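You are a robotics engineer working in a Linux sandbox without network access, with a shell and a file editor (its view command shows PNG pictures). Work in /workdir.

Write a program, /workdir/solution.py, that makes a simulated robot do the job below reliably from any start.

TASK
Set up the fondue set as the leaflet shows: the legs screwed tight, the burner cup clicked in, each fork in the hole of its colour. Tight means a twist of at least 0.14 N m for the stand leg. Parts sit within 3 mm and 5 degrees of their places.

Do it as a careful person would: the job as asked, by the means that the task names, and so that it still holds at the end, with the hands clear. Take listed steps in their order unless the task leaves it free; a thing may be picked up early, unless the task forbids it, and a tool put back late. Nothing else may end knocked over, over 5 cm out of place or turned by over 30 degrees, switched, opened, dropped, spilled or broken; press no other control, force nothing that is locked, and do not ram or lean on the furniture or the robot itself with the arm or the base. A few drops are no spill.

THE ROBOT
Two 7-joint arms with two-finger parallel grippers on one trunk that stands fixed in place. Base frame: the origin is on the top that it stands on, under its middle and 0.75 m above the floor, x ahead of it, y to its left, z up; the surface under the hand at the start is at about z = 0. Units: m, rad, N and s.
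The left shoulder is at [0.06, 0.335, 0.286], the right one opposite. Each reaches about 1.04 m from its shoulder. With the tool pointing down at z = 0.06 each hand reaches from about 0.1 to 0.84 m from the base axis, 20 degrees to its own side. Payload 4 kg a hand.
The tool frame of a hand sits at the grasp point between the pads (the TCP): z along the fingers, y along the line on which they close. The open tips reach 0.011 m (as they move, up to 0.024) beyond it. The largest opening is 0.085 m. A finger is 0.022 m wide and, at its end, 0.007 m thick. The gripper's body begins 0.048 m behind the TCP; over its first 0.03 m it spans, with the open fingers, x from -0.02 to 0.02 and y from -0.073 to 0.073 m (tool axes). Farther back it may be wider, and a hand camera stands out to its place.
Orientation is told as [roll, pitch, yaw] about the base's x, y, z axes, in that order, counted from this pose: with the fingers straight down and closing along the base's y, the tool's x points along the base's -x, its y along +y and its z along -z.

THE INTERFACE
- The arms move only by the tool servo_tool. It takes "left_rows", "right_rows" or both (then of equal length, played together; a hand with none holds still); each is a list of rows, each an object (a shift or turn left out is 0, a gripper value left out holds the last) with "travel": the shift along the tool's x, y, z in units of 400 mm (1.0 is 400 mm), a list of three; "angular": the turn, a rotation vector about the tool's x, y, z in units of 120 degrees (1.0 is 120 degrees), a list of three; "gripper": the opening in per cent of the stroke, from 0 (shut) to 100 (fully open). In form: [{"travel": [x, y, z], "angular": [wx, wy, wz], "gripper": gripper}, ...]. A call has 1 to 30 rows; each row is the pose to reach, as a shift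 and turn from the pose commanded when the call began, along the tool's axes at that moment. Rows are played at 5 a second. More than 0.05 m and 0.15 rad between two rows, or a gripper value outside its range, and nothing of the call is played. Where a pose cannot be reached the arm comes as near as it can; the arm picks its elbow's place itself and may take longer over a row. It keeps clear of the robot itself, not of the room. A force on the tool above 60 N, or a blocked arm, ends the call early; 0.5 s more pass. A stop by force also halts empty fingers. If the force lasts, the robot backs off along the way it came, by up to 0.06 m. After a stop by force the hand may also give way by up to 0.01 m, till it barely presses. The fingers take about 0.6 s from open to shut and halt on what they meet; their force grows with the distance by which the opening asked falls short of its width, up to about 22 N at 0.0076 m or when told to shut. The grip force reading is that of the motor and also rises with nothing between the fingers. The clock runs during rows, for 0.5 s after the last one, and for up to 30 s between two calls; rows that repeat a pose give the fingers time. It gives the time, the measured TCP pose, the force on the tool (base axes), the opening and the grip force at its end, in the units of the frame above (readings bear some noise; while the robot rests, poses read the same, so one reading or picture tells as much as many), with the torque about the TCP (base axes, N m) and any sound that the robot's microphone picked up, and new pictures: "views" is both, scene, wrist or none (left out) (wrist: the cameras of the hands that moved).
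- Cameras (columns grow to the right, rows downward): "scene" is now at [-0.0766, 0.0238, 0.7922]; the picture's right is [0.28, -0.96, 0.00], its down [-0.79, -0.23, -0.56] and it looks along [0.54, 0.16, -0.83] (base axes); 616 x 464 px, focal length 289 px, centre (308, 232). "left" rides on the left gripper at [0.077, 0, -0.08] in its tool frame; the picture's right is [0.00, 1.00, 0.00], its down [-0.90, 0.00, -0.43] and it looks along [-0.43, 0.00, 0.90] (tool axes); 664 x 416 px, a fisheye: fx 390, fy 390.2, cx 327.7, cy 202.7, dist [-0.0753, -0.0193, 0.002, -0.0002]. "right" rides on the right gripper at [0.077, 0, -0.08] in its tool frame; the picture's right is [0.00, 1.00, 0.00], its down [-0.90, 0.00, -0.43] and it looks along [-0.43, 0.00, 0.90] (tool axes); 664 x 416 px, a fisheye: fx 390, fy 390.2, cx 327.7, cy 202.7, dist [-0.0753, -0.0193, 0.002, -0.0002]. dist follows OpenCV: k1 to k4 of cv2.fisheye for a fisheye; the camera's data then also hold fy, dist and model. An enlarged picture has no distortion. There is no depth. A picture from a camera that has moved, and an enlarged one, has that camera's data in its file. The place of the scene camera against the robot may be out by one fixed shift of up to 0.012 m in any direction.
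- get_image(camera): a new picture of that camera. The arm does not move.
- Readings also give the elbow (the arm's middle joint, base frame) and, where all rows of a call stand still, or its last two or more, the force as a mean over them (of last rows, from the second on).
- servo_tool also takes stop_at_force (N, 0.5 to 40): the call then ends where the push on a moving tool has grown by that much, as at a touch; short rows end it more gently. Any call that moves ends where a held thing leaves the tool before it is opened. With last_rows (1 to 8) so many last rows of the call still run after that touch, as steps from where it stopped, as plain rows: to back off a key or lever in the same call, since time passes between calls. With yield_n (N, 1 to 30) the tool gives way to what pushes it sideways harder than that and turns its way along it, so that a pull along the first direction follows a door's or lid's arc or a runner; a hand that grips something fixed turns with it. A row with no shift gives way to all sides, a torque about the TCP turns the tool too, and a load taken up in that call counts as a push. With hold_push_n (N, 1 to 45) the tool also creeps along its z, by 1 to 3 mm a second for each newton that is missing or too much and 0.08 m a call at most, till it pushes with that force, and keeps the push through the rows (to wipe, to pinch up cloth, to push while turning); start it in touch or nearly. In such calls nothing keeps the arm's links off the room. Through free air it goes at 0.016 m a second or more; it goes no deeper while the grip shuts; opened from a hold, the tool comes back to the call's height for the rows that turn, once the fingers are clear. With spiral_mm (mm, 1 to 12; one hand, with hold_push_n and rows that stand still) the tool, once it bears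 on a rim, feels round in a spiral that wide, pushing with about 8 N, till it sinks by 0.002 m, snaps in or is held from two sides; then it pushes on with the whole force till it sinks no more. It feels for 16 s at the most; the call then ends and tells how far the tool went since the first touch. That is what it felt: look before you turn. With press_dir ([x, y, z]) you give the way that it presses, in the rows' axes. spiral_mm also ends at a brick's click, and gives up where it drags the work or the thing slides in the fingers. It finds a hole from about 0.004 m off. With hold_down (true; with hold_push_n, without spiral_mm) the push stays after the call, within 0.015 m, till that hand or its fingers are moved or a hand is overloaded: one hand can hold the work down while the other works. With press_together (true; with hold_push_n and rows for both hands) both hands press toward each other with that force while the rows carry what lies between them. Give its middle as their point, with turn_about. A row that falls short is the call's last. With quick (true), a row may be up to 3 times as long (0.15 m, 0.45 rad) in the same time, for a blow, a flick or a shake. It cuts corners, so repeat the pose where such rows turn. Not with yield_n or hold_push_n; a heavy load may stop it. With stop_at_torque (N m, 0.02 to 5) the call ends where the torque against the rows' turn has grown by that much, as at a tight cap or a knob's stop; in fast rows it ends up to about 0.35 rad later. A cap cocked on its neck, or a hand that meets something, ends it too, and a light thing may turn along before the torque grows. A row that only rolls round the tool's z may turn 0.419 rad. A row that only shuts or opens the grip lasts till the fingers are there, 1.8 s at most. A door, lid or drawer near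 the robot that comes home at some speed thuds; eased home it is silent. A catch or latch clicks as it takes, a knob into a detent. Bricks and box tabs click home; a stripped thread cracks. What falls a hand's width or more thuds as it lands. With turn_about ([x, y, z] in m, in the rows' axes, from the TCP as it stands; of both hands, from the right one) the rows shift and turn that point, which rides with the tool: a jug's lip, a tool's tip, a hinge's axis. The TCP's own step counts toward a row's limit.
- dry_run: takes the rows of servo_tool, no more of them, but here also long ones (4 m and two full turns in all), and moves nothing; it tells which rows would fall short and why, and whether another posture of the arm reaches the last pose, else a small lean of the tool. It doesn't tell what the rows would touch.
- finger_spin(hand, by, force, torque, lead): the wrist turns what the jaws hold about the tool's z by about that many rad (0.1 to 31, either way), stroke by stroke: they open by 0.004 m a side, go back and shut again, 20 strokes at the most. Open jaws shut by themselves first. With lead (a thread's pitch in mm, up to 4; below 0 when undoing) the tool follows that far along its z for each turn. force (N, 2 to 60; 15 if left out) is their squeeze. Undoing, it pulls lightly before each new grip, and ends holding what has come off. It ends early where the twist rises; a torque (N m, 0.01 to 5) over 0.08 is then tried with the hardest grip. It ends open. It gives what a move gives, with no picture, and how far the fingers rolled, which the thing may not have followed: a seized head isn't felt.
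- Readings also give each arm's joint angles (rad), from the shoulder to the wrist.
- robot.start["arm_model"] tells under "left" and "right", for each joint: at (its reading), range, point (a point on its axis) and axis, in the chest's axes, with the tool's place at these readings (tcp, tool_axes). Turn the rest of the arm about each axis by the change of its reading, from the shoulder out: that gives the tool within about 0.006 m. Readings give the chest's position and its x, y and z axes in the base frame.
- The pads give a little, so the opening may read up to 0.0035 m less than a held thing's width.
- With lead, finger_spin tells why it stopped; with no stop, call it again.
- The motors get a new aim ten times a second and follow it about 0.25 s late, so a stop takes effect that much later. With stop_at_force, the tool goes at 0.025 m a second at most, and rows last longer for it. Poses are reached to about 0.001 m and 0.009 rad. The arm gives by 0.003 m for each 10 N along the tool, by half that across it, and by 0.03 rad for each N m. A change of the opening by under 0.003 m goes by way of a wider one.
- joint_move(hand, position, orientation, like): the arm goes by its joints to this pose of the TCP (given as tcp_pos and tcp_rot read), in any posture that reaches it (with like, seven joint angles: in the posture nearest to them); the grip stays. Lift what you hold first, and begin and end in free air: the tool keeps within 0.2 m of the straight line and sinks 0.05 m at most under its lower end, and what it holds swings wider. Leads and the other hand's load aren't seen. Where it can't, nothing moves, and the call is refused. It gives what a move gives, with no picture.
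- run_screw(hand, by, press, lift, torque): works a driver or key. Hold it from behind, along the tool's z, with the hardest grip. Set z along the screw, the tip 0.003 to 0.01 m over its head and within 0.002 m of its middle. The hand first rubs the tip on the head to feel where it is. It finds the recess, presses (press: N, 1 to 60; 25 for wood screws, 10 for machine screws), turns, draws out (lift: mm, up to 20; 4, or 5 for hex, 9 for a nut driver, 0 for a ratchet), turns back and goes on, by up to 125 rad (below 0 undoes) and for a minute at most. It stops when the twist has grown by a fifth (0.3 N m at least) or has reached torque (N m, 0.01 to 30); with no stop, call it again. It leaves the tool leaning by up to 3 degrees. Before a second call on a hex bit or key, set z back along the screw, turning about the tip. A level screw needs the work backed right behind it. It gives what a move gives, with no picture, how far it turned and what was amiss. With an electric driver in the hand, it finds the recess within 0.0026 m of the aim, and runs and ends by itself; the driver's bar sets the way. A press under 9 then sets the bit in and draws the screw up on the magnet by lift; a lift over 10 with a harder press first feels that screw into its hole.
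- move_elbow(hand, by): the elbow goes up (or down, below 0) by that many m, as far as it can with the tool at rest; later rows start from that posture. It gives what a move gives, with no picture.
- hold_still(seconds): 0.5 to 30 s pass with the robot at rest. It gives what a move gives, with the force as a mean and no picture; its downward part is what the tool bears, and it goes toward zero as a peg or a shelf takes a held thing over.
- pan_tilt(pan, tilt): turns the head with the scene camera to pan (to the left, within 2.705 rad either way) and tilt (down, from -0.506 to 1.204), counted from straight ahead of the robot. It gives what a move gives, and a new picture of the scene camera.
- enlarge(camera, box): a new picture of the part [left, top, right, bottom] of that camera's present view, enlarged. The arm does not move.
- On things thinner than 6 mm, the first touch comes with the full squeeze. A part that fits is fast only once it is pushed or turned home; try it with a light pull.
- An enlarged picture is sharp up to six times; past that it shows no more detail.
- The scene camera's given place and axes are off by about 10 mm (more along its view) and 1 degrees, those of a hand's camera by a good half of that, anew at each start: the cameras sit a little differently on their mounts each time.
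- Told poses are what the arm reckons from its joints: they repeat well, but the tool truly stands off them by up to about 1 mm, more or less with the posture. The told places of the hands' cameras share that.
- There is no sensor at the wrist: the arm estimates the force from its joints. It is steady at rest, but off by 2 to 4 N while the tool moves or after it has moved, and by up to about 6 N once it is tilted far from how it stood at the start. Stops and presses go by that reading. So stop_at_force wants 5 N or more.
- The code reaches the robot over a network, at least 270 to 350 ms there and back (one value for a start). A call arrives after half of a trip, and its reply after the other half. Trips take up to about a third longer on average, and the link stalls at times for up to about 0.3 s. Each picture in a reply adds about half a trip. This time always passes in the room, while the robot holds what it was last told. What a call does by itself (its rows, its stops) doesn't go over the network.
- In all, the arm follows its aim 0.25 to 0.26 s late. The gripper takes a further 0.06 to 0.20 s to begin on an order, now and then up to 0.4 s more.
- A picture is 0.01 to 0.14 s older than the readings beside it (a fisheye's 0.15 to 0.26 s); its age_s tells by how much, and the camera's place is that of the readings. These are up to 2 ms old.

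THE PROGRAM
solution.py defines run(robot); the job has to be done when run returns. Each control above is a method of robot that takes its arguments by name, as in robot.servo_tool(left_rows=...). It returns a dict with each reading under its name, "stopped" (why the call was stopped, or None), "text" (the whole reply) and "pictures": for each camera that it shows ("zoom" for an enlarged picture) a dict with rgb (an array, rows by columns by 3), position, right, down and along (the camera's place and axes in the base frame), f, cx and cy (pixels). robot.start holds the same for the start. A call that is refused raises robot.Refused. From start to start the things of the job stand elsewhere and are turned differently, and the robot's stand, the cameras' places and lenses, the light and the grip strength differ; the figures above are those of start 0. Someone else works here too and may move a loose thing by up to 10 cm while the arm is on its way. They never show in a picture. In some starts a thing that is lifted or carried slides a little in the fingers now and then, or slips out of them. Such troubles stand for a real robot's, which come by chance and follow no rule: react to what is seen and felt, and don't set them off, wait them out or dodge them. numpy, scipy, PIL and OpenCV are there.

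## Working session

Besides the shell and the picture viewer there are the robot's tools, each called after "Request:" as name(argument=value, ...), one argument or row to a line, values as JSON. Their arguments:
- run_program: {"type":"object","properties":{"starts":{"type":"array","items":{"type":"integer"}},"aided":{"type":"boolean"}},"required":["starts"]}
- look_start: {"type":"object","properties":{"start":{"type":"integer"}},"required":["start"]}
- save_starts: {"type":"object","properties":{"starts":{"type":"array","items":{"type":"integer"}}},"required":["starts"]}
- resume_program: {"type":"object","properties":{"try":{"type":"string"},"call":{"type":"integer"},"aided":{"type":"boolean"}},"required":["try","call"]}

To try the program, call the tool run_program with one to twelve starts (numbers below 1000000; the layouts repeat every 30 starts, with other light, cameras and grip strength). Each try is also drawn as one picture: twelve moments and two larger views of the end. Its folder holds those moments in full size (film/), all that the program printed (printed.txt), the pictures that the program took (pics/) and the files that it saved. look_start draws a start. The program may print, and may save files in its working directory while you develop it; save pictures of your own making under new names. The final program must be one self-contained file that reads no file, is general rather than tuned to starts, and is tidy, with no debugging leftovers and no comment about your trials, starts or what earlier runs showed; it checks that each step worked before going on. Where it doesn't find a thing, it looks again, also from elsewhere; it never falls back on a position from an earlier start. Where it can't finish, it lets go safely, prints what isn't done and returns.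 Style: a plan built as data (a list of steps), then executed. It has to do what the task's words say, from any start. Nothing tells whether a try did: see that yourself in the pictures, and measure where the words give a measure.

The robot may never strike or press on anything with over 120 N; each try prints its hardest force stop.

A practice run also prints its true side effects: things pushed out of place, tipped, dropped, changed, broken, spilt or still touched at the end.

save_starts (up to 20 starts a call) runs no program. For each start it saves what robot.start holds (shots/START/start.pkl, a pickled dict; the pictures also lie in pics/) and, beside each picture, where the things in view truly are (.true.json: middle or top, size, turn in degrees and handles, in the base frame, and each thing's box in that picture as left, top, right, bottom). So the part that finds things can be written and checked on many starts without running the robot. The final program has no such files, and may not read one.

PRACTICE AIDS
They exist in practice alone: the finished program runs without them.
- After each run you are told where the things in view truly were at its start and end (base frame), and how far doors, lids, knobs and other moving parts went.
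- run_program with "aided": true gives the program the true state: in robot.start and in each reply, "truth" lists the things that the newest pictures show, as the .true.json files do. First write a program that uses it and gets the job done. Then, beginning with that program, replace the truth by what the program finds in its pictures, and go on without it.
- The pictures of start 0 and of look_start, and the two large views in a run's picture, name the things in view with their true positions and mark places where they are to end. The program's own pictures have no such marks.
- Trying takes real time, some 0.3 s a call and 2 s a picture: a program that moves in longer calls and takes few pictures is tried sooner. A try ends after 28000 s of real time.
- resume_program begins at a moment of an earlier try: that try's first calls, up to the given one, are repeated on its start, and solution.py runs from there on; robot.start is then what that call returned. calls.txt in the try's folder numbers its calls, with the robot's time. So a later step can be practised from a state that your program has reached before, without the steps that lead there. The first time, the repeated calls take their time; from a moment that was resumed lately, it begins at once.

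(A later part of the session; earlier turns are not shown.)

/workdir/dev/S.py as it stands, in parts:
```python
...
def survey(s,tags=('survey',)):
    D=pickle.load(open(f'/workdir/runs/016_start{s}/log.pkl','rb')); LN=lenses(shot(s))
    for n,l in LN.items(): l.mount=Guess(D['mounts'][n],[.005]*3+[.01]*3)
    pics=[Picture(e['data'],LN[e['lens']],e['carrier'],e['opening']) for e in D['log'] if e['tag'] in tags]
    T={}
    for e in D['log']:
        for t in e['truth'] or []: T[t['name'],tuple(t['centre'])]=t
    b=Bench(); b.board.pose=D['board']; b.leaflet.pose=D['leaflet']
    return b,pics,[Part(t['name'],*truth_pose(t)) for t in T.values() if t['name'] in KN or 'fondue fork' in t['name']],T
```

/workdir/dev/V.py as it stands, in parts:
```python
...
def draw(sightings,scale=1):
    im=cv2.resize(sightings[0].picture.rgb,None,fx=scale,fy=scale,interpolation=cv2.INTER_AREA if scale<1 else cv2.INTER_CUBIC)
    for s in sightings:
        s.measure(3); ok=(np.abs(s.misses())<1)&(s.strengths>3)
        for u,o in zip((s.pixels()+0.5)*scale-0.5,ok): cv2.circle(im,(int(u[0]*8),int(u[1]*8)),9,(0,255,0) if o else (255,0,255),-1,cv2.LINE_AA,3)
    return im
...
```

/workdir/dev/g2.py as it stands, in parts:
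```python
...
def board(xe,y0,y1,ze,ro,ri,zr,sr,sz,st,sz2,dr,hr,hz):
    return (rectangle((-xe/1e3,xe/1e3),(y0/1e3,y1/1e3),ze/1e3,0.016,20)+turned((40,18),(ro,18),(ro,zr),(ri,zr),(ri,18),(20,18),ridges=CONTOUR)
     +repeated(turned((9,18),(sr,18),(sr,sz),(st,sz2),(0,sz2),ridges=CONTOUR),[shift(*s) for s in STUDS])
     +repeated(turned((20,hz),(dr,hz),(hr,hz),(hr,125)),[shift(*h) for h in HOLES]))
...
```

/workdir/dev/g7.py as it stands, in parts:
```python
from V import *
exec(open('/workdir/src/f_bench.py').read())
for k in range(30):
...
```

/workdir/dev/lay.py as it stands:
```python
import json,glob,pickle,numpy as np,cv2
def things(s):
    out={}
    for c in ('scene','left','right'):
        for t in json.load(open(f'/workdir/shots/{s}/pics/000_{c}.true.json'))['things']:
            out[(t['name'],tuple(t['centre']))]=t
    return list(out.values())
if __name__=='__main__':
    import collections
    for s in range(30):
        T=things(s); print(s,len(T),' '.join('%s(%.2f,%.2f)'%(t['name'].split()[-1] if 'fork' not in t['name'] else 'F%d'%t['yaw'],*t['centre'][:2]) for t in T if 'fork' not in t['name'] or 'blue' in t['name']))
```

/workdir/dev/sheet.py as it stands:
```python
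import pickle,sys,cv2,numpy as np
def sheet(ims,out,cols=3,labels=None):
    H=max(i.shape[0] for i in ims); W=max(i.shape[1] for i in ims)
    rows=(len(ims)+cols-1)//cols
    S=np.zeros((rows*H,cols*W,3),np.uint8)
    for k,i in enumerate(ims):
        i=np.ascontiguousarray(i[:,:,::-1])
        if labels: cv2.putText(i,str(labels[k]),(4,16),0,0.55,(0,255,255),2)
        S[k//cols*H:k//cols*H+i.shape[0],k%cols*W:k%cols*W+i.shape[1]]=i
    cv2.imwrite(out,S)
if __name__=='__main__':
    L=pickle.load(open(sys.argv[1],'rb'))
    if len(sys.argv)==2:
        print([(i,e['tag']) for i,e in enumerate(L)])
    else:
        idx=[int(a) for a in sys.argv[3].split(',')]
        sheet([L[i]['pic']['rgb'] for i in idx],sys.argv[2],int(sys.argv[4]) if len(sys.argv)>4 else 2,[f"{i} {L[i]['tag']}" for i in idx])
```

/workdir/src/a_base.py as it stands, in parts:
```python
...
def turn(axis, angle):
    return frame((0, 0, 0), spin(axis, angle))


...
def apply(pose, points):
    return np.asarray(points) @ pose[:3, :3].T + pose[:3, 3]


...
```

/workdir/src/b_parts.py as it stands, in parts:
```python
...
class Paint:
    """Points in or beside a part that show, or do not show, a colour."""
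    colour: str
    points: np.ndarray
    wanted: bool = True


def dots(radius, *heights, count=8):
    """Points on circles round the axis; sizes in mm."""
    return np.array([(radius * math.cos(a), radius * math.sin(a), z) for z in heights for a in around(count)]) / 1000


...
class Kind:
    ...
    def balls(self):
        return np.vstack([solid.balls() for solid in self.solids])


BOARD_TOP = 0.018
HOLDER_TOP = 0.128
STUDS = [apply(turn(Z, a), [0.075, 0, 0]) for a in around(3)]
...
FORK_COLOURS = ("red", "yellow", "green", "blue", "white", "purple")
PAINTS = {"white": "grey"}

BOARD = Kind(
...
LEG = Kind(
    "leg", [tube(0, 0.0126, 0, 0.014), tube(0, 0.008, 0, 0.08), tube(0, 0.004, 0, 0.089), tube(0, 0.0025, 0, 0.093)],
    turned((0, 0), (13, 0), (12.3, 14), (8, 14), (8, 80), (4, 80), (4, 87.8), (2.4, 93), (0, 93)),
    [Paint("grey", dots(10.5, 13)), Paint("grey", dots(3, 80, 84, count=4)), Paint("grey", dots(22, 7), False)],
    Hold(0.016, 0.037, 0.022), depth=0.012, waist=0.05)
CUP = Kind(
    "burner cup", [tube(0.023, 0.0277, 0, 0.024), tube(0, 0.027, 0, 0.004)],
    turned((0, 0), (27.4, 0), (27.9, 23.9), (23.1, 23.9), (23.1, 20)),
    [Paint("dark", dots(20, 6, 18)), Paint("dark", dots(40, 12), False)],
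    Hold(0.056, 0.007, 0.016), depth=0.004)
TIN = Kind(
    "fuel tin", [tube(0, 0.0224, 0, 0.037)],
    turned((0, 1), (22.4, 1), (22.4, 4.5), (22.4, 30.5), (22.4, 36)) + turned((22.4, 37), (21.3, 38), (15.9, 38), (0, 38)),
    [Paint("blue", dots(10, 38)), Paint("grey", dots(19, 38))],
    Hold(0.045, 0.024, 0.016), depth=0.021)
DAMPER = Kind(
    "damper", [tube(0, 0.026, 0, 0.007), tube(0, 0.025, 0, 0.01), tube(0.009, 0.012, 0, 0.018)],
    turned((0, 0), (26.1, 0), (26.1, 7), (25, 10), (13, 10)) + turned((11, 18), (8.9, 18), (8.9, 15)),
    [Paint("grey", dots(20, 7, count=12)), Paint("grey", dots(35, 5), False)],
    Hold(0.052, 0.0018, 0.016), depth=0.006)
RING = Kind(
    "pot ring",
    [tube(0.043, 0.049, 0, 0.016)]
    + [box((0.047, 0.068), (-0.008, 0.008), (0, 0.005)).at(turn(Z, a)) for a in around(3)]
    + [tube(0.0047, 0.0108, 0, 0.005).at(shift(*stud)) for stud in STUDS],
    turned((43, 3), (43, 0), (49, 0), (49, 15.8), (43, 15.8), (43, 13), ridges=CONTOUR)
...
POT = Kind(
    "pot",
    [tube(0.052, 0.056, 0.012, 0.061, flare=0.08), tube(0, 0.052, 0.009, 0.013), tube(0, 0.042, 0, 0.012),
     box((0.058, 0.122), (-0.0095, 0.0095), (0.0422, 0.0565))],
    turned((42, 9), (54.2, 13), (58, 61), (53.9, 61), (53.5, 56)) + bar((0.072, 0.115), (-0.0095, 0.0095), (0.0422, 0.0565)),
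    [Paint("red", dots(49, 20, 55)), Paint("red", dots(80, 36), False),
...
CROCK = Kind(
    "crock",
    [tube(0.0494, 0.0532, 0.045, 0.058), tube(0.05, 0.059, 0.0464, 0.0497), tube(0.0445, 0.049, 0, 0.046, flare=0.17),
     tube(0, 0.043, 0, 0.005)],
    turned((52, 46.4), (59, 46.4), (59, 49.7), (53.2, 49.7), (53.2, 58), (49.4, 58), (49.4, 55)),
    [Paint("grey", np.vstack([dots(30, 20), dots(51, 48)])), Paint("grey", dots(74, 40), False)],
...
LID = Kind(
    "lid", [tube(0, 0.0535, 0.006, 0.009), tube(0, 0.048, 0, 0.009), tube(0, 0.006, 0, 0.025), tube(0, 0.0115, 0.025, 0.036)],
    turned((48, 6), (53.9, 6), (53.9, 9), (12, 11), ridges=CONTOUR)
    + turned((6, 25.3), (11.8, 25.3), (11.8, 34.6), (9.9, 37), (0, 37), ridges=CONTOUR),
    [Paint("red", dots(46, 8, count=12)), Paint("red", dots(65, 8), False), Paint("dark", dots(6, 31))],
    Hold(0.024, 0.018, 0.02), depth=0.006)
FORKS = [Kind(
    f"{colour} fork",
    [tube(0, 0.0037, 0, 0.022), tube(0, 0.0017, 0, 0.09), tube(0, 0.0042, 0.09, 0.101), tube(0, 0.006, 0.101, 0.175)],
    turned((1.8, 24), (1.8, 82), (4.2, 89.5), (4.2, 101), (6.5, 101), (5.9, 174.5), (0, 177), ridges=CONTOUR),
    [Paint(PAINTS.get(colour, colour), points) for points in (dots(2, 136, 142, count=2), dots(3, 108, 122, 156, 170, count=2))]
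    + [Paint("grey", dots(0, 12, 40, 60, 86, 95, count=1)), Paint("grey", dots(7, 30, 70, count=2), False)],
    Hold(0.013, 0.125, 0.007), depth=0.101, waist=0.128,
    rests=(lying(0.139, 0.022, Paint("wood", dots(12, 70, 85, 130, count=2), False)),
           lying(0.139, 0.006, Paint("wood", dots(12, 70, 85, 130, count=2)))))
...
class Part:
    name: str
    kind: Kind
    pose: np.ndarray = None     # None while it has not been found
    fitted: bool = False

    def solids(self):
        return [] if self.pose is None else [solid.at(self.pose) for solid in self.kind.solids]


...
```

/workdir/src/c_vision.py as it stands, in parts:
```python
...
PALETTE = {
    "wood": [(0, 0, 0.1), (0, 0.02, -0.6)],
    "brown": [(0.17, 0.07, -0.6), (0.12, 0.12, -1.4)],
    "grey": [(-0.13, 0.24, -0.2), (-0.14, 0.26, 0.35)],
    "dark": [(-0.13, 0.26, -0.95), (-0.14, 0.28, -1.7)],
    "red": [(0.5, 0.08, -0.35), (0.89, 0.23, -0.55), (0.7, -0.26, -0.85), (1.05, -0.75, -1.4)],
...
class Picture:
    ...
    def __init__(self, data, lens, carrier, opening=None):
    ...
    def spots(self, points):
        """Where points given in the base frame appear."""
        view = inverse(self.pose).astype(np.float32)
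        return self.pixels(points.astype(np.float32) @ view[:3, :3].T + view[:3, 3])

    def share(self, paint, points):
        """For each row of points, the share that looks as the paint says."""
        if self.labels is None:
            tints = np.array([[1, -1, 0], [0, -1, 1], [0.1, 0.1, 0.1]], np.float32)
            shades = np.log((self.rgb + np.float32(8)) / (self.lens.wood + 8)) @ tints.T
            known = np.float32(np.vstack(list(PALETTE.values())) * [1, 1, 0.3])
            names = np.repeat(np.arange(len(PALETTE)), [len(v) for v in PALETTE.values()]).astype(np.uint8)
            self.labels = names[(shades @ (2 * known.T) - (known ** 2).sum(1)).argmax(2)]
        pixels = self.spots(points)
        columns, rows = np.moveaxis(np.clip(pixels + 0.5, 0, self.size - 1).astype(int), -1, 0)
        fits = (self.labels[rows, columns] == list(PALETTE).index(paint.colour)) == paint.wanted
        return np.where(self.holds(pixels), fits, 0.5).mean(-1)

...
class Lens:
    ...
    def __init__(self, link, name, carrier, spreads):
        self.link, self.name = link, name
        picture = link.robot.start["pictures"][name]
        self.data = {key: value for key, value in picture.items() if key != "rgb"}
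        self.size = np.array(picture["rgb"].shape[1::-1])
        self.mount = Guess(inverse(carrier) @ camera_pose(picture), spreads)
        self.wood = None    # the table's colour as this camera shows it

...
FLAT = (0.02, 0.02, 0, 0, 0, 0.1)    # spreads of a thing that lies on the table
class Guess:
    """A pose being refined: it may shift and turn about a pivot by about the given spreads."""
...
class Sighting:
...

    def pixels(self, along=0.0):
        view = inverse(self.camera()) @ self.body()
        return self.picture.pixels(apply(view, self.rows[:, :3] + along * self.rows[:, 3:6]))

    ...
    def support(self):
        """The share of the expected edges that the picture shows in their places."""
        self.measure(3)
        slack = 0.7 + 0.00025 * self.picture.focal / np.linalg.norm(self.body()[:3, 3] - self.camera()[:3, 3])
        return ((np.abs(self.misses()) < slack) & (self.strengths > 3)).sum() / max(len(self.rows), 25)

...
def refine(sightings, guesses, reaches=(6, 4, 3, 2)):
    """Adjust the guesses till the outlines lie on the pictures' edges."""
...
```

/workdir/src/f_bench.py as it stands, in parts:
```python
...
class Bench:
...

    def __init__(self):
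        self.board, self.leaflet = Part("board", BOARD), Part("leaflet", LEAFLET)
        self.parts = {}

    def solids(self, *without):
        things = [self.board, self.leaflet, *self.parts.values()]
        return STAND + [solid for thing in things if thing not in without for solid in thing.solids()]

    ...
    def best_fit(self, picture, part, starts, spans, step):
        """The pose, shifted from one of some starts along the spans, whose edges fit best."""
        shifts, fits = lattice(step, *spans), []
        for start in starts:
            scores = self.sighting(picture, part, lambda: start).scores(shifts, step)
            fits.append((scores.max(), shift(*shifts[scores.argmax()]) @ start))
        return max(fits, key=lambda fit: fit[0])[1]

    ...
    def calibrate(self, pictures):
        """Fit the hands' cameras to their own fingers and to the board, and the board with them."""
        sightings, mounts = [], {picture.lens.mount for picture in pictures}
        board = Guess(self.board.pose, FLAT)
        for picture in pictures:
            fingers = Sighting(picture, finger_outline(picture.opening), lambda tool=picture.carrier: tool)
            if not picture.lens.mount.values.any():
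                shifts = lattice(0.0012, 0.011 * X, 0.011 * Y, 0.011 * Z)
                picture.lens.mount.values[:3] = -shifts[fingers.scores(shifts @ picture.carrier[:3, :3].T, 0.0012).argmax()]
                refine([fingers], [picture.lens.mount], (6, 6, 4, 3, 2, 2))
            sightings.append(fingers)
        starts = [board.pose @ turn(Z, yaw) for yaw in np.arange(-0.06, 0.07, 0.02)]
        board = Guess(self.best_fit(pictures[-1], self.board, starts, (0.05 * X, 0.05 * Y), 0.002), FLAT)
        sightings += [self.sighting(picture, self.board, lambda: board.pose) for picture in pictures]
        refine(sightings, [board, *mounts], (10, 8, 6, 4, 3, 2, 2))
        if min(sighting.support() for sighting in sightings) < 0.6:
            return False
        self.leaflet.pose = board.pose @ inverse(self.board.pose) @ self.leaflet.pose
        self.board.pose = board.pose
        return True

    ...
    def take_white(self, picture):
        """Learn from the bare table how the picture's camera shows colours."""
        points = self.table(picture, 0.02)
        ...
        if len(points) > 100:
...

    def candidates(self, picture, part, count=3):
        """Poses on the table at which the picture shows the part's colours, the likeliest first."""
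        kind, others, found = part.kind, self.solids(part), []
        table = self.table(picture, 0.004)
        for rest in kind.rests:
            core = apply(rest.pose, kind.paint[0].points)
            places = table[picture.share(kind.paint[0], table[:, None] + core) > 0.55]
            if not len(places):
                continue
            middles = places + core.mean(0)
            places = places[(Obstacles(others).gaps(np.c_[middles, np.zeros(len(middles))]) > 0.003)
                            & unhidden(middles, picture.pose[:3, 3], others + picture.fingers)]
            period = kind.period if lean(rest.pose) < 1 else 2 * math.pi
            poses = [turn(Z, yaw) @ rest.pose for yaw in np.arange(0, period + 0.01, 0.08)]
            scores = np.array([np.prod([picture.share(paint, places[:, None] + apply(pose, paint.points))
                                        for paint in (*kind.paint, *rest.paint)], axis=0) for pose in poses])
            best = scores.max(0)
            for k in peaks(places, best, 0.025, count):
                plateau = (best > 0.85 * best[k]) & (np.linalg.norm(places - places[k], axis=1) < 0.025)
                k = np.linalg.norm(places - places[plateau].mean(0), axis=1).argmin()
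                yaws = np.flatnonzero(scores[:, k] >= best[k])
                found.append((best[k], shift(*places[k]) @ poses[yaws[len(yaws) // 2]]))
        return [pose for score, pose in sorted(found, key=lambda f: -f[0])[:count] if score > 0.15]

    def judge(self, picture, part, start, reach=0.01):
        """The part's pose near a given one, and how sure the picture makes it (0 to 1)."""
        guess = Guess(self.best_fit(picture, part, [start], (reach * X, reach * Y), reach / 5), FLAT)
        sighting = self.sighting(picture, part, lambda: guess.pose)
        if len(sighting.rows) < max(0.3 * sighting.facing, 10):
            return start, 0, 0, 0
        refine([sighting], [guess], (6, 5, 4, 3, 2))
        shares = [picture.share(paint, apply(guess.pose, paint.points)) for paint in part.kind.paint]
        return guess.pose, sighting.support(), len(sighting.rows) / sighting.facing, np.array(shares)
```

View /workdir/v/a.png

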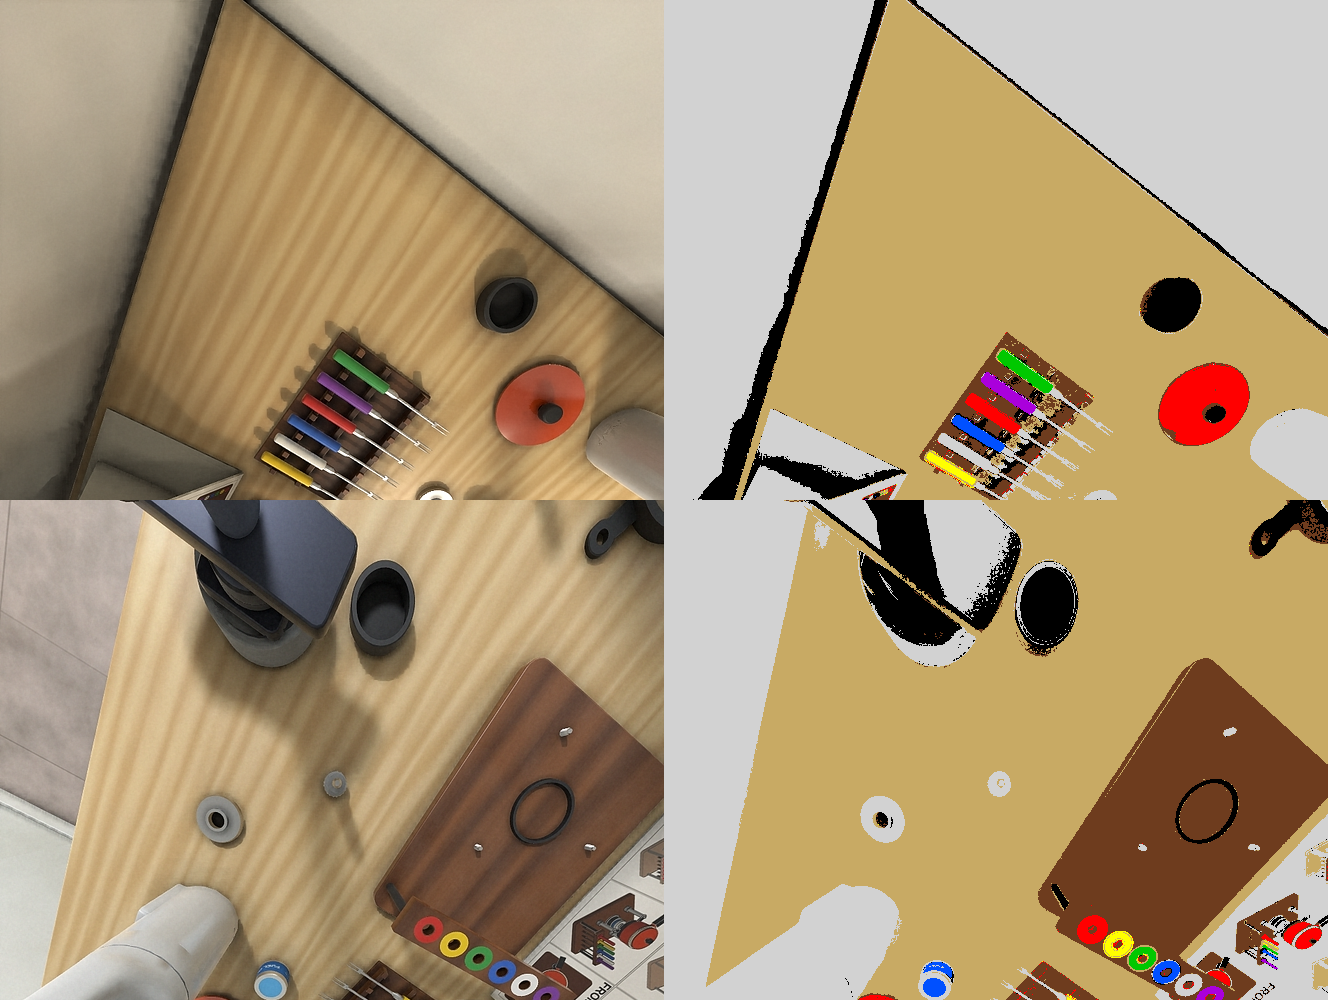

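```bash
cd /workdir && python3 - <<'E'
p='/workdir/src/b_parts.py'; s=open(p).read()
s=s.replace('dots(12, 70, 85, 130, count=2)','dots(13, 70, 95, 120, 135, count=2)')
s=s.replace('''    fitted: bool = False
''','''    sure: float = 0.0           # how well it was made out, from 0 to 1
    fitted: bool = False
''')
open(p,'w').write(s)
p='/workdir/src/f_bench.py'; s=open(p).read()
s=s.replace('''        return [pose for score, pose in sorted(found, key=lambda f: -f[0])[:count] if score > 0.15]
''','''        found.sort(key=lambda pair: -pair[0])
        return [pose for score, pose in found[:count] if score > max(0.2, 0.6 * found[0][0])]
''')
a=s.index('    def judge(')
s=s[:a]+'''    def judge(self, picture, part, start, reach=0.01):
        """How sure the picture makes it (0 to 1) that the part is near a pose, and where."""
        guess = Guess(self.best_fit(picture, part, [start], (reach * X, reach * Y), reach / 5), FLAT)
        sighting = self.sighting(picture, part, lambda: guess.pose)
        if sighting.shown() < 0.3:
            return 0.0, start
        refine([sighting], [guess], (6, 5, 4, 3, 2))
        shares = [picture.share(paint, apply(guess.pose, paint.points)) for paint in part.kind.paint]
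        return sighting.support() * np.prod(np.minimum(np.array([sighting.shown(), *shares]) / 0.7, 1)), guess.pose

    def search(self, picture):
        """Look in a picture for the loose parts that are not yet well made out, the large ones first."""
        self.take_white(picture)
        loose = [part for part in self.parts if not part.fitted and part.sure < 0.8]
        for part in sorted(loose, key=lambda part: (-part.kind.bulk(), part.sure)):
            for start in self.candidates(picture, part):
                sure, pose = self.judge(picture, part, start)
                if sure > max(part.sure, 0.55):
                    part.sure, part.pose = sure, pose
'''
s=s.replace('''        self.parts = {}
''','''        self.parts = parts
''').replace('def __init__(self):\n        self.board','def __init__(self, parts):\n        self.board').replace('*self.parts.values()','*self.parts')
s=s.replace('''        board = Guess(self.board.pose, FLAT)
        for picture in pictures:''','''        for picture in pictures:''').replace('starts = [board.pose @ turn(Z, yaw) for yaw in np.arange(-0.06','starts = [self.board.pose @ turn(Z, yaw) for yaw in np.arange(-0.06')
open(p,'w').write(s)
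p='/workdir/src/c_vision.py'; s=open(p).read()
s=s.replace('''    def pixels(self, along=0.0):''','''    def shown(self):
        return len(self.rows) / max(self.facing, 1)

    def pixels(self, along=0.0):''')
open(p,'w').write(s)
p='/workdir/src/b_parts.py'; s=open(p).read()
s=s.replace('''        return np.vstack([solid.balls() for solid in self.solids])
''','''        return np.vstack([solid.balls() for solid in self.solids])

    def bulk(self):
        return np.ptp(self.balls()[:, :3], axis=0).prod()
''')
open(p,'w').write(s)
E
cd dev; sed -i 's/b=Bench();/b=Bench([]);/' S.py; cat > h6.py <<'E'
from S import *
cv2.setNumThreads(1)
for s in map(int,sys.argv[1:]):
    b,pics,parts,T=survey(s,('survey','board'))
    t0=time.process_time(); b.parts=[Part(k.name,k) for k in [LEG,LEG,LEG,CUP,TIN,DAMPER,RING,POT,CROCK,LID,*FORKS]]; n=[]; wrong=[]
    for i,pic in enumerate(pics):
        b.search(pic); n.append(sum(p.pose is not None for p in b.parts))
        for p in b.parts:
            if p.pose is not None:
                e=min(np.linalg.norm(q.pose[:3,3]-p.pose[:3,3]) for q in parts if q.kind is p.kind)
                if e>.008: wrong.append((i,p.name,round(e,3),round(p.sure,2)))
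    E=[min(np.linalg.norm(q.pose[:3,3]-p.pose[:3,3]) for q in parts if q.kind is p.kind) for p in b.parts if p.pose is not None]
    print(s,n,'cpu %.1f'%(time.process_time()-t0),'maxerr %.1f'%(max(E)*1e3),'minsure %.2f'%min(p.sure for p in b.parts),'missing',[p.name for p in b.parts if p.pose is None],wrong)
    for q in parts:
        if not any(p.pose is not None and p.kind is q.kind and np.linalg.norm(q.pose[:3,3]-p.pose[:3,3])<.01 for p in b.parts): print('    unfound',q.name,q.pose[:3,3])
E
export OMP_NUM_THREADS=1 OPENBLAS_NUM_THREADS=1; python3 h6.py 0 3 5 8 10 12 > /tmp/o1 & python3 h6.py 16 19 20 24 27 29; wait; cat /tmp/o1
```

```text
16 [4, 6, 6, 7, 7, 8, 12, 15, 15, 15] cpu 8.0 maxerr 2.3 minsure 0.00 missing ['leg'] []
    unfound stand leg [0.04 0.22 0.  ]
19 [6, 8, 11, 11, 11, 11, 11, 16, 16, 16] cpu 7.8 maxerr 3.6 minsure 0.77 missing [] []
20 [3, 6, 8, 8, 9, 9, 11, 15, 15, 15] cpu 7.7 maxerr 2.5 minsure 0.00 missing ['leg'] []
    unfound stand leg [0.14 0.3  0.  ]
24 [6, 7, 8, 8, 8, 8, 10, 14, 14, 14] cpu 11.2 maxerr 2.9 minsure 0.00 missing ['leg', 'leg'] []
    unfound stand leg [0.07 0.21 0.  ]
    unfound stand leg [0.17 0.31 0.  ]
27 [5, 10, 12, 12, 12, 15, 15, 16, 16, 16] cpu 7.8 maxerr 2.6 minsure 0.67 missing [] []
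29 [4, 6, 7, 9, 10, 11, 11, 15, 15, 15] cpu 7.7 maxerr 2.2 minsure 0.00 missing ['leg'] []
    unfound stand leg [0.13 0.25 0.  ]
0 [2, 6, 8, 10, 10, 12, 13, 16, 16, 16] cpu 9.4 maxerr 2.4 minsure 0.68 missing [] []
3 [8, 8, 9, 10, 10, 10, 13, 15, 15, 16] cpu 9.4 maxerr 2.0 minsure 0.77 missing [] [(6, 'green fork', np.float64(0.028), np.float64(0.71))]
5 [6, 6, 7, 7, 9, 9, 12, 14, 14, 16] cpu 11.7 maxerr 3.0 minsure 0.56 missing [] [(6, 'green fork', np.float64(0.028), np.float64(0.66))]
8 [4, 6, 8, 9, 9, 10, 11, 16, 16, 16] cpu 8.6 maxerr 2.8 minsure 0.68 missing [] []
10 [7, 10, 12, 12, 12, 12, 12, 15, 16, 16] cpu 9.1 maxerr 3.6 minsure 0.62 missing [] []
12 [5, 9, 11, 11, 11, 13, 13, 16, 16, 16] cpu 10.7 maxerr 2.5 minsure 0.59 missing [] []
```

```bash
cd /workdir/dev; cat > h7.py <<'E'
from S import *
ims=[]
LUT=np.array([(200,170,100),(110,60,30),(210,210,210),(0,0,0),(255,0,0),(255,255,0),(0,200,0),(0,80,255),(170,0,220)],np.uint8)
for s,x,y in [(16,.04,.22),(20,.14,.3),(24,.07,.21),(24,.17,.31),(29,.13,.25)]:
    b,pics,parts,T=survey(s); q=min(parts,key=lambda p:np.hypot(p.pose[0,3]-x,p.pose[1,3]-y))
    for i in (1,2):
        pic=pics[i]; b.take_white(pic); u=pic.spots(apply(q.pose,[[0,0,.04]]))[0]
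        p=Part('leg',LEG); c=[np.round(np.linalg.norm(c[:3,3]-q.pose[:3,3]),3) for c in b.candidates(pic,p)]
        sure,pose=b.judge(pic,p,q.pose); sg=b.sighting(pic,p,lambda:pose)
        print(s,i,u,c,'sure %.2f sup %.2f shown %.2f'%(sure,sg.support(),sg.shown()),np.array([pic.share(pt,apply(pose,pt.points)) for pt in LEG.paint]),(pose-q.pose)[:2,3]*1e3)
        u=np.clip(u,50,613).astype(int); im=draw([sg],3) if len(sg.rows) else cv2.resize(pic.rgb,None,fx=3,fy=3)
        ims+=[im[3*u[1]-150:3*u[1]+150,3*u[0]-150:3*u[0]+150].copy()]
sheet(ims,'/workdir/v/a.png',4)
E
python3 h7.py
```

```text
16 1 [240.4  519.91] [np.float64(0.403), np.float64(0.12), np.float64(0.337)] sure 0.00 sup 0.00 shown 0.00 [1. 1. 0.] [0. 0.]
16 2 [435.51 346.24] [np.float64(0.184)] sure 0.77 sup 0.87 shown 0.96 [0.75 0.62 1.  ] [ 0.11 -0.05]
20 1 [372.93 371.69] [np.float64(0.254), np.float64(0.101)] sure 0.21 sup 0.84 shown 0.96 [0.25 0.5  1.  ] [0.15 0.72]
20 2 [334.54 523.84] [np.float64(0.213), np.float64(0.293), np.float64(0.216)] sure 0.40 sup 0.75 shown 0.94 [0.75 0.38 1.  ] [-0.95  1.13]
24 1 [482.69 521.34] [np.float64(0.015), np.float64(0.021), np.float64(0.083)] sure 0.00 sup 0.69 shown 0.42 [0.75 0.   0.75] [ 0.89 -2.87]
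24 2 [336.71 428.2 ] [np.float64(0.306), np.float64(0.17), np.float64(0.16)] sure 0.37 sup 0.77 shown 0.95 [0.62 0.38 1.  ] [0.26 0.16]
24 1 [472.66 425.31] [np.float64(0.154), np.float64(0.165), np.float64(0.228)] sure 0.46 sup 0.58 shown 0.93 [0.62 0.62 1.  ] [-0.56 -1.12]
24 2 [238.78 339.45] [np.float64(0.274), np.float64(0.315), np.float64(0.304)] sure 0.31 sup 0.82 shown 0.97 [0.38 0.5  0.88] [-0.83  1.16]
29 1 [413.23 551.27] [np.float64(0.093), np.float64(0.514), np.float64(0.447)] sure 0.77 sup 0.77 shown 0.94 [0.75 0.75 1.  ] [-0.28  1.05]
29 2 [328.51 388.27] [np.float64(0.3)] sure 0.15 sup 0.85 shown 0.96 [0.12 0.75 0.88] [-0.43 -0.02]
```

View /workdir/v/a.png

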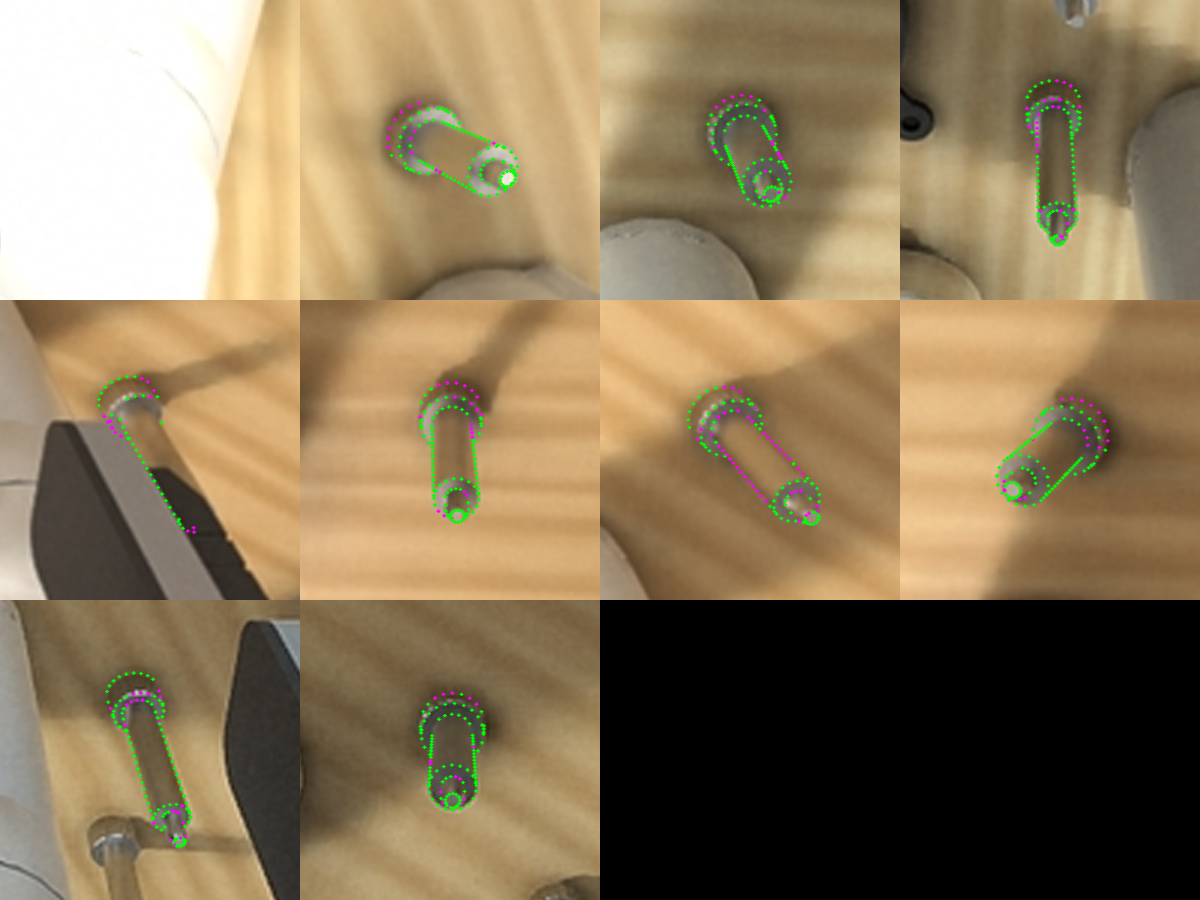

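```bash
cd /workdir && python3 - <<'E'
p='/workdir/src/b_parts.py'; s=open(p).read()
s=s.replace('''    """Points in or beside a part that show, or do not show, a colour."""
    colour: str''','''    """Points in or beside a part that show, or do not show, one of some colours."""
    colours: str''')
s=s.replace('''[Paint("grey", dots(10.5, 13)), Paint("grey", dots(3, 80, 84, count=4)), Paint("grey", dots(22, 7), False)],''','''[Paint(METAL, dots(5.5, 80)), Paint(METAL, dots(10, 14, count=12)), Paint(METAL, dots(19, 7, 80), False)],''')
s=s.replace('''[Paint("grey", dots(20, 7, count=12)), Paint("grey", dots(35, 5), False)],''','''[Paint(METAL, dots(20, 7, count=12)), Paint(METAL, dots(35, 5), False), Paint("dark", dots(20, 10), False)],''')
s=s.replace('''[Paint("grey", dots(0, 12, 40, 60, 86, 95, count=1)), Paint("grey", dots(7, 30, 70, count=2), False)]''','''[Paint(METAL, dots(0, 12, 40, 60, 86, 95, count=1)), Paint("grey", dots(7, 30, 70, count=2), False)]''')
s=s.replace('''PAINTS = {"white": "grey"}
''','''METAL = "grey dark"
''').replace('PAINTS.get(colour, colour)','colour.replace("white", "grey")')
open(p,'w').write(s)
p='/workdir/src/c_vision.py'; s=open(p).read()
s=s.replace('''        fits = (self.labels[rows, columns] == list(PALETTE).index(paint.colour)) == paint.wanted
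''','''        fits = np.array([(name in paint.colours) == paint.wanted for name in PALETTE])[self.labels[rows, columns]]
''')
open(p,'w').write(s)
E
cd dev; export OMP_NUM_THREADS=1 OPENBLAS_NUM_THREADS=1; python3 h7.py | sed 's/np.float64//g'; python3 h6.py 0 3 5 8 10 12 > /tmp/o1 & python3 h6.py 16 19 20 24 27 29; wait; cat /tmp/o1
```

```text
16 1 [240.4  519.91] [(0.12), (0.357)] sure 0.00 sup 0.00 shown 0.00 [1. 1. 0.] [0. 0.]
16 2 [435.51 346.24] [(0.181), (0.001), (0.12)] sure 0.83 sup 0.87 shown 0.96 [1.   0.67 1.  ] [ 0.11 -0.05]
20 1 [372.93 371.69] [(0.001), (0.101), (0.297)] sure 0.84 sup 0.84 shown 0.96 [1.   0.75 0.94] [0.15 0.72]
20 2 [334.54 523.84] [(0.397), (0.101), (0.17)] sure 0.75 sup 0.75 shown 0.94 [0.88 0.75 1.  ] [-0.95  1.13]
24 1 [482.69 521.34] [(0.141), (0.167), (0.322)] sure 0.39 sup 0.69 shown 0.42 [0.75 0.67 0.69] [ 0.89 -2.87]
24 2 [336.71 428.2 ] [(0.144), (0.257), (0.002)] sure 0.77 sup 0.77 shown 0.95 [0.88 0.75 1.  ] [0.26 0.16]
24 1 [472.66 425.31] [(0.005), (0.214), (0.177)] sure 0.58 sup 0.58 shown 0.93 [1.   0.75 1.  ] [-0.56 -1.12]
24 2 [238.78 339.45] [(0.001), (0.135), (0.143)] sure 0.78 sup 0.82 shown 0.97 [1.   0.67 0.94] [-0.83  1.16]
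29 1 [413.23 551.27] [(0.001), (0.093), (0.407)] sure 0.77 sup 0.77 shown 0.94 [0.88 0.75 1.  ] [-0.28  1.05]
29 2 [328.51 388.27] [(0.093), (0.248), (0.249)] sure 0.81 sup 0.85 shown 0.96 [1.   0.67 0.94] [-0.43 -0.02]
16 [5, 6, 7, 8, 9, 10, 13, 16, 16, 16] cpu 7.0 maxerr 2.3 minsure 0.80 missing [] []
19 [7, 9, 11, 11, 11, 11, 11, 16, 16, 16] cpu 8.1 maxerr 3.6 minsure 0.77 missing [] [(0, 'yellow fork', np.float64(0.013), np.float64(0.73)), (1, 'yellow fork', np.float64(0.013), np.float64(0.73)), (2, 'yellow fork', np.float64(0.013), np.float64(0.73)), (3, 'yellow fork', np.float64(0.013), np.float64(0.73)), (4, 'yellow fork', np.float64(0.013), np.float64(0.73)), (5, 'yellow fork', np.float64(0.013), np.float64(0.73)), (6, 'yellow fork', np.float64(0.013), np.float64(0.73))]
20 [3, 6, 9, 10, 11, 11, 12, 16, 16, 16] cpu 6.8 maxerr 2.5 minsure 0.80 missing [] []
24 [7, 8, 9, 10, 11, 11, 12, 16, 16, 16] cpu 12.2 maxerr 2.9 minsure 0.76 missing [] []
27 [5, 9, 11, 11, 11, 15, 15, 16, 16, 16] cpu 8.3 maxerr 27.2 minsure 0.78 missing [] [(5, 'green fork', np.float64(0.027), np.float64(0.78)), (6, 'green fork', np.float64(0.027), np.float64(0.78)), (7, 'green fork', np.float64(0.027), np.float64(0.78)), (8, 'green fork', np.float64(0.027), np.float64(0.78)), (9, 'green fork', np.float64(0.027), np.float64(0.78))]
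    unfound green fondue fork [ 0.32 -0.35  0.02]
29 [4, 7, 8, 10, 11, 12, 12, 16, 16, 16] cpu 6.9 maxerr 2.3 minsure 0.81 missing [] []
0 [3, 6, 8, 9, 9, 11, 12, 16, 16, 16] cpu 9.7 maxerr 2.4 minsure 0.81 missing [] []
3 [9, 9, 10, 11, 11, 11, 14, 16, 16, 16] cpu 11.9 maxerr 2.0 minsure 0.77 missing [] [(6, 'green fork', np.float64(0.028), np.float64(0.71))]
5 [6, 7, 8, 9, 11, 11, 13, 16, 16, 16] cpu 13.1 maxerr 4.1 minsure 0.67 missing [] []
8 [6, 8, 10, 10, 10, 10, 11, 16, 16, 16] cpu 8.2 maxerr 2.8 minsure 0.78 missing [] []
10 [5, 7, 9, 9, 10, 10, 11, 15, 16, 16] cpu 10.7 maxerr 4.6 minsure 0.62 missing [] []
12 [6, 9, 11, 11, 11, 11, 12, 16, 16, 16] cpu 12.6 maxerr 2.5 minsure 0.79 missing [] []
```

```bash
cd /workdir && grep -l finger_spin runs/*/calls.txt; grep -h -B2 -A2 finger_spin runs/*/calls.txt | cut -c1-200 | tail -24; for f in $(grep -l finger_spin runs/*/calls.txt); do d=$(dirname $f); echo "== $d"; grep -i -E "spin|rolled|twist" $d/printed.txt | cut -c1-420 | tail -5; done; cat dev/e4.py dev/e5.py | cut -c1-260 | head -50
```

```text
runs/007_start3/calls.txt
runs/008_start3/calls.txt
runs/009_start3/calls.txt
runs/010_start3/calls.txt
runs/012_start3/calls.txt
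runs/013_start3/calls.txt
runs/014_start3/calls.txt
runs/015_start3/calls.txt
21 151.3 s get_image
22 166.4 s finger_spin
23 166.9 s get_image
24 169.2 s servo_tool
--
16 35.8 s servo_tool
17 36.3 s get_image
18 93.7 s finger_spin
19 94.0 s get_image
20 151.0 s finger_spin
21 151.3 s get_image
22 166.4 s finger_spin
23 166.9 s get_image
24 169.2 s servo_tool
--
16 35.8 s servo_tool
17 36.3 s get_image
18 93.7 s finger_spin
19 94.0 s get_image
20 151.0 s finger_spin
21 151.3 s get_image
22 166.4 s finger_spin
23 166.9 s get_image
24 169.2 s servo_tool
== runs/007_start3
spin 72.0 [0.3564, -0.0921, 0.0533] [0.002, 0.003, 1.199] F [1.1, -0.5, 1.2] T [0.19, -0.05, -0.09] op 0.0 24.0 q7 -2.595 fingers rolled: 0.0|strokes: 0|stopped: the jaws are shut, and hold nothing
STOP finger_spin the jaws are shut, and hold nothing
spin 74.9 [0.3564, -0.0921, 0.0533] [0.002, 0.003, 1.199] F [1.0, -0.4, 1.1] T [0.16, -0.06, -0.07] op 0.0 24.6 q7 -2.595 fingers rolled: 0.0|strokes: 0|stopped: the jaws are shut, and hold nothing
STOP finger_spin the jaws are shut, and hold nothing
spin 77.8 [0.3564, -0.0921, 0.0533] [0.002, 0.003, 1.199] F [1.1, -0.5, 1.2] T [0.17, -0.06, -0.06] op 0.0 24.3 q7 -2.595 fingers rolled: 0.0|strokes: 0|stopped: the jaws are shut, and hold nothing
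== runs/008_start3
spin 93.7 [0.3567, -0.0958, 0.083] [0.006, 0.012, 2.129] F [-0.4, -0.8, -1.3] T [0.36, -0.12, 0.01] op 0.0248 0.1 q7 -1.415 fingers rolled: 12.008|strokes: 6
spin 151.0 [0.3568, -0.0957, 0.0822] [0.007, 0.011, 2.698] F [-0.2, 0.7, -0.1] T [-0.03, -0.12, 0.07] op 0.0248 0.0 q7 -0.97 fingers rolled: 12.008|strokes: 6
STOP finger_spin the twist at the wrist rose to the torque asked for
spin 166.4 [0.3581, -0.097, 0.0821] [0.003, 0.016, 2.458] F [-1.1, -1.3, 1.6] T [0.38, -0.26, 0.04] op 0.0248 0.0 q7 -1.155 fingers rolled: 0.925|strokes: 2|stopped: the twist at the wrist rose to the torque asked for
== runs/009_start3
== runs/010_start3
== runs/012_start3
== runs/013_start3
== runs/014_start3
== runs/015_start3
def run(robot):
    b=Bot2(robot); h='right'
    p,R=b.pose(h)
    Y=Rz(2.6)@R0
    b.move(h,[0.3568,-0.0955,0.08],Y)
    b.say(b.call('hold_still',seconds=0.6),h,'open')
    b.say(b.grip(h,0),h,'grip')
    b.say(b.call('hold_still',seconds=0.6),h,'shut')
    b.truth(h,'leg','base')
    for i,a in enumerate((0.03,0.03,0.03,0.03,0.06,0.1,0.2,0.4,0.8)):
        n=max(1,int(a/0.05))
        b.say(b.rows(h,[dict(angular=[0,0,a*(k+1)/n/2.0944]) for k in range(n)]+[dict(angular=[0,0,a/2.0944])]*3),h,'turn')
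        if i in (3,5,7,8): b.truth(h,'leg','base')
    b.say(b.grip(h,35),h,'open')
    b.say(b.call('hold_still',seconds=0.6),h,'open')
B=np.array([0.3943,-0.1604,0])
def screw(b,h,n=6,a=4.1):
    for i in range(n):
        m=int(np.ceil(a/0.41))
        row=lambda k,**g:dict(angular=[0,0,a*k/m/2.0944],travel=[0,0,0.001*a*k/m/6.283/0.4],**g)
        b.say(b.rows(h,[dict(gripper=0)]+[row(k) for k in range(1,m+1)]+[row(m)]*3),h,' fwd')
        if i<n-1: b.rows(h,[dict(gripper=30)]+[dict(angular=[0,0,-a*k/m/2.0944]) for k in range(1,m+1)])
    b.grip(h,40)
def carry(b,h,src,zg,Ys,dst,z1,Yd,opening,zs=0.2):
    b.grip(h,opening)
    b.jm(h,np.array(src)+[0,0,zs],Ys)
    b.move(h,np.array(src)+[0,0,zg+0.02],Ys,step=0.025); b.move(h,np.array(src)+[0,0,zg],Ys,step=0.01)
    b.say(b.grip(h,0),h,'grip')
    b.move(h,np.array(src)+[0,0,zs],Ys,step=0.02)
    b.jm(h,np.array(dst)+[0,0,zs],Yd)
    b.move(h,np.array(dst)+[0,0,z1+0.003],Yd,step=0.02); b.say(b.move(h,np.array(dst)+[0,0,z1],Yd),h,'hover')
def down(b,h,dz,f=6):
    p,R=b.pose(h); b.say(b.move(h,p-[0,0,dz],R,step=0.002,stop_at_force=f),h,'down')
def up(b,h,z=0.22):
    p,R=b.pose(h); b.move(h,[p[0],p[1],z],R,step=0.025)
def run(robot):
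    b=Bot2(robot); h='right'
    up(b,h)
    Y=Rz(4.5)@R0
    stud=B+[0.075,0,0]
    carry(b,h,[0.172,-0.127,0],0.062,Rz(2.5)@R0,stud,0.10,Y,50)
    down(b,h,0.025); screw(b,h,7); b.truth(h,'leg','base'); up(b,h)
    b.jm(h,[0.36,-0.5,0.28],Rz(0.8)@R0)
    h='left'; stud=B+[-0.0375,-0.06495,0]
    carry(b,h,[0.204,-0.231,0],0.062,Rz(-1.2)@R0,stud+[0.0015,0,0],0.10,Rz(-1.0)@R0,50)
    down(b,h,0.025); b.truth(h,'leg','base')
    b.say(b.rows(h,[{}]*5,hold_push_n=8,spiral_mm=3),h,'spiral')
    screw(b,h,7); b.truth(h,'leg','base'); up(b,h)
    b.jm(h,[0.4,0.2,0.28],Rz(-0.8)@R0)
    b.save()
```

```bash
cd /workdir && python3 dev/sheet.py runs/015_start3/log.pkl; python3 dev/sheet.py runs/015_start3/log.pkl v/a.png 26,27,29,31,32,38 3
```

```text
[(0, 'pot ring look'), (1, 'pot ring gripped'), (2, 'pot ring lifted'), (3, 'pot ring over'), (4, 'pot ring scene'), (5, 'pot ring near'), (6, 'pot ring left'), (7, 'fondue pot look'), (8, 'fondue pot gripped'), (9, 'fondue pot lifted'), (10, 'fondue pot over'), (11, 'fondue pot scene'), (12, 'fondue pot near'), (13, 'fondue pot left'), (14, 'dip crock look'), (15, 'dip crock gripped'), (16, 'dip crock lifted'), (17, 'dip crock over'), (18, 'dip crock near'), (19, 'dip crock left'), (20, 'fondue lid look'), (21, 'fondue lid gripped'), (22, 'fondue lid lifted'), (23, 'fondue lid over'), (24, 'fondue lid near'), (25, 'fondue lid left'), (26, 'red fondue fork look'), (27, 'red fondue fork gripped'), (28, 'red fondue fork lifted'), (29, 'red fondue fork over'), (30, 'red fondue fork scene'), (31, 'red fondue fork near'), (32, 'red fondue fork left'), (33, 'yellow fondue fork look'), (34, 'yellow fondue fork gripped'), (35, 'yellow fondue fork lifted'), (36, 'yellow fondue fork over'), (37, 'yellow fondue fork scene'), (38, 'yellow fondue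 fork near'), (39, 'yellow fondue fork left')]
```

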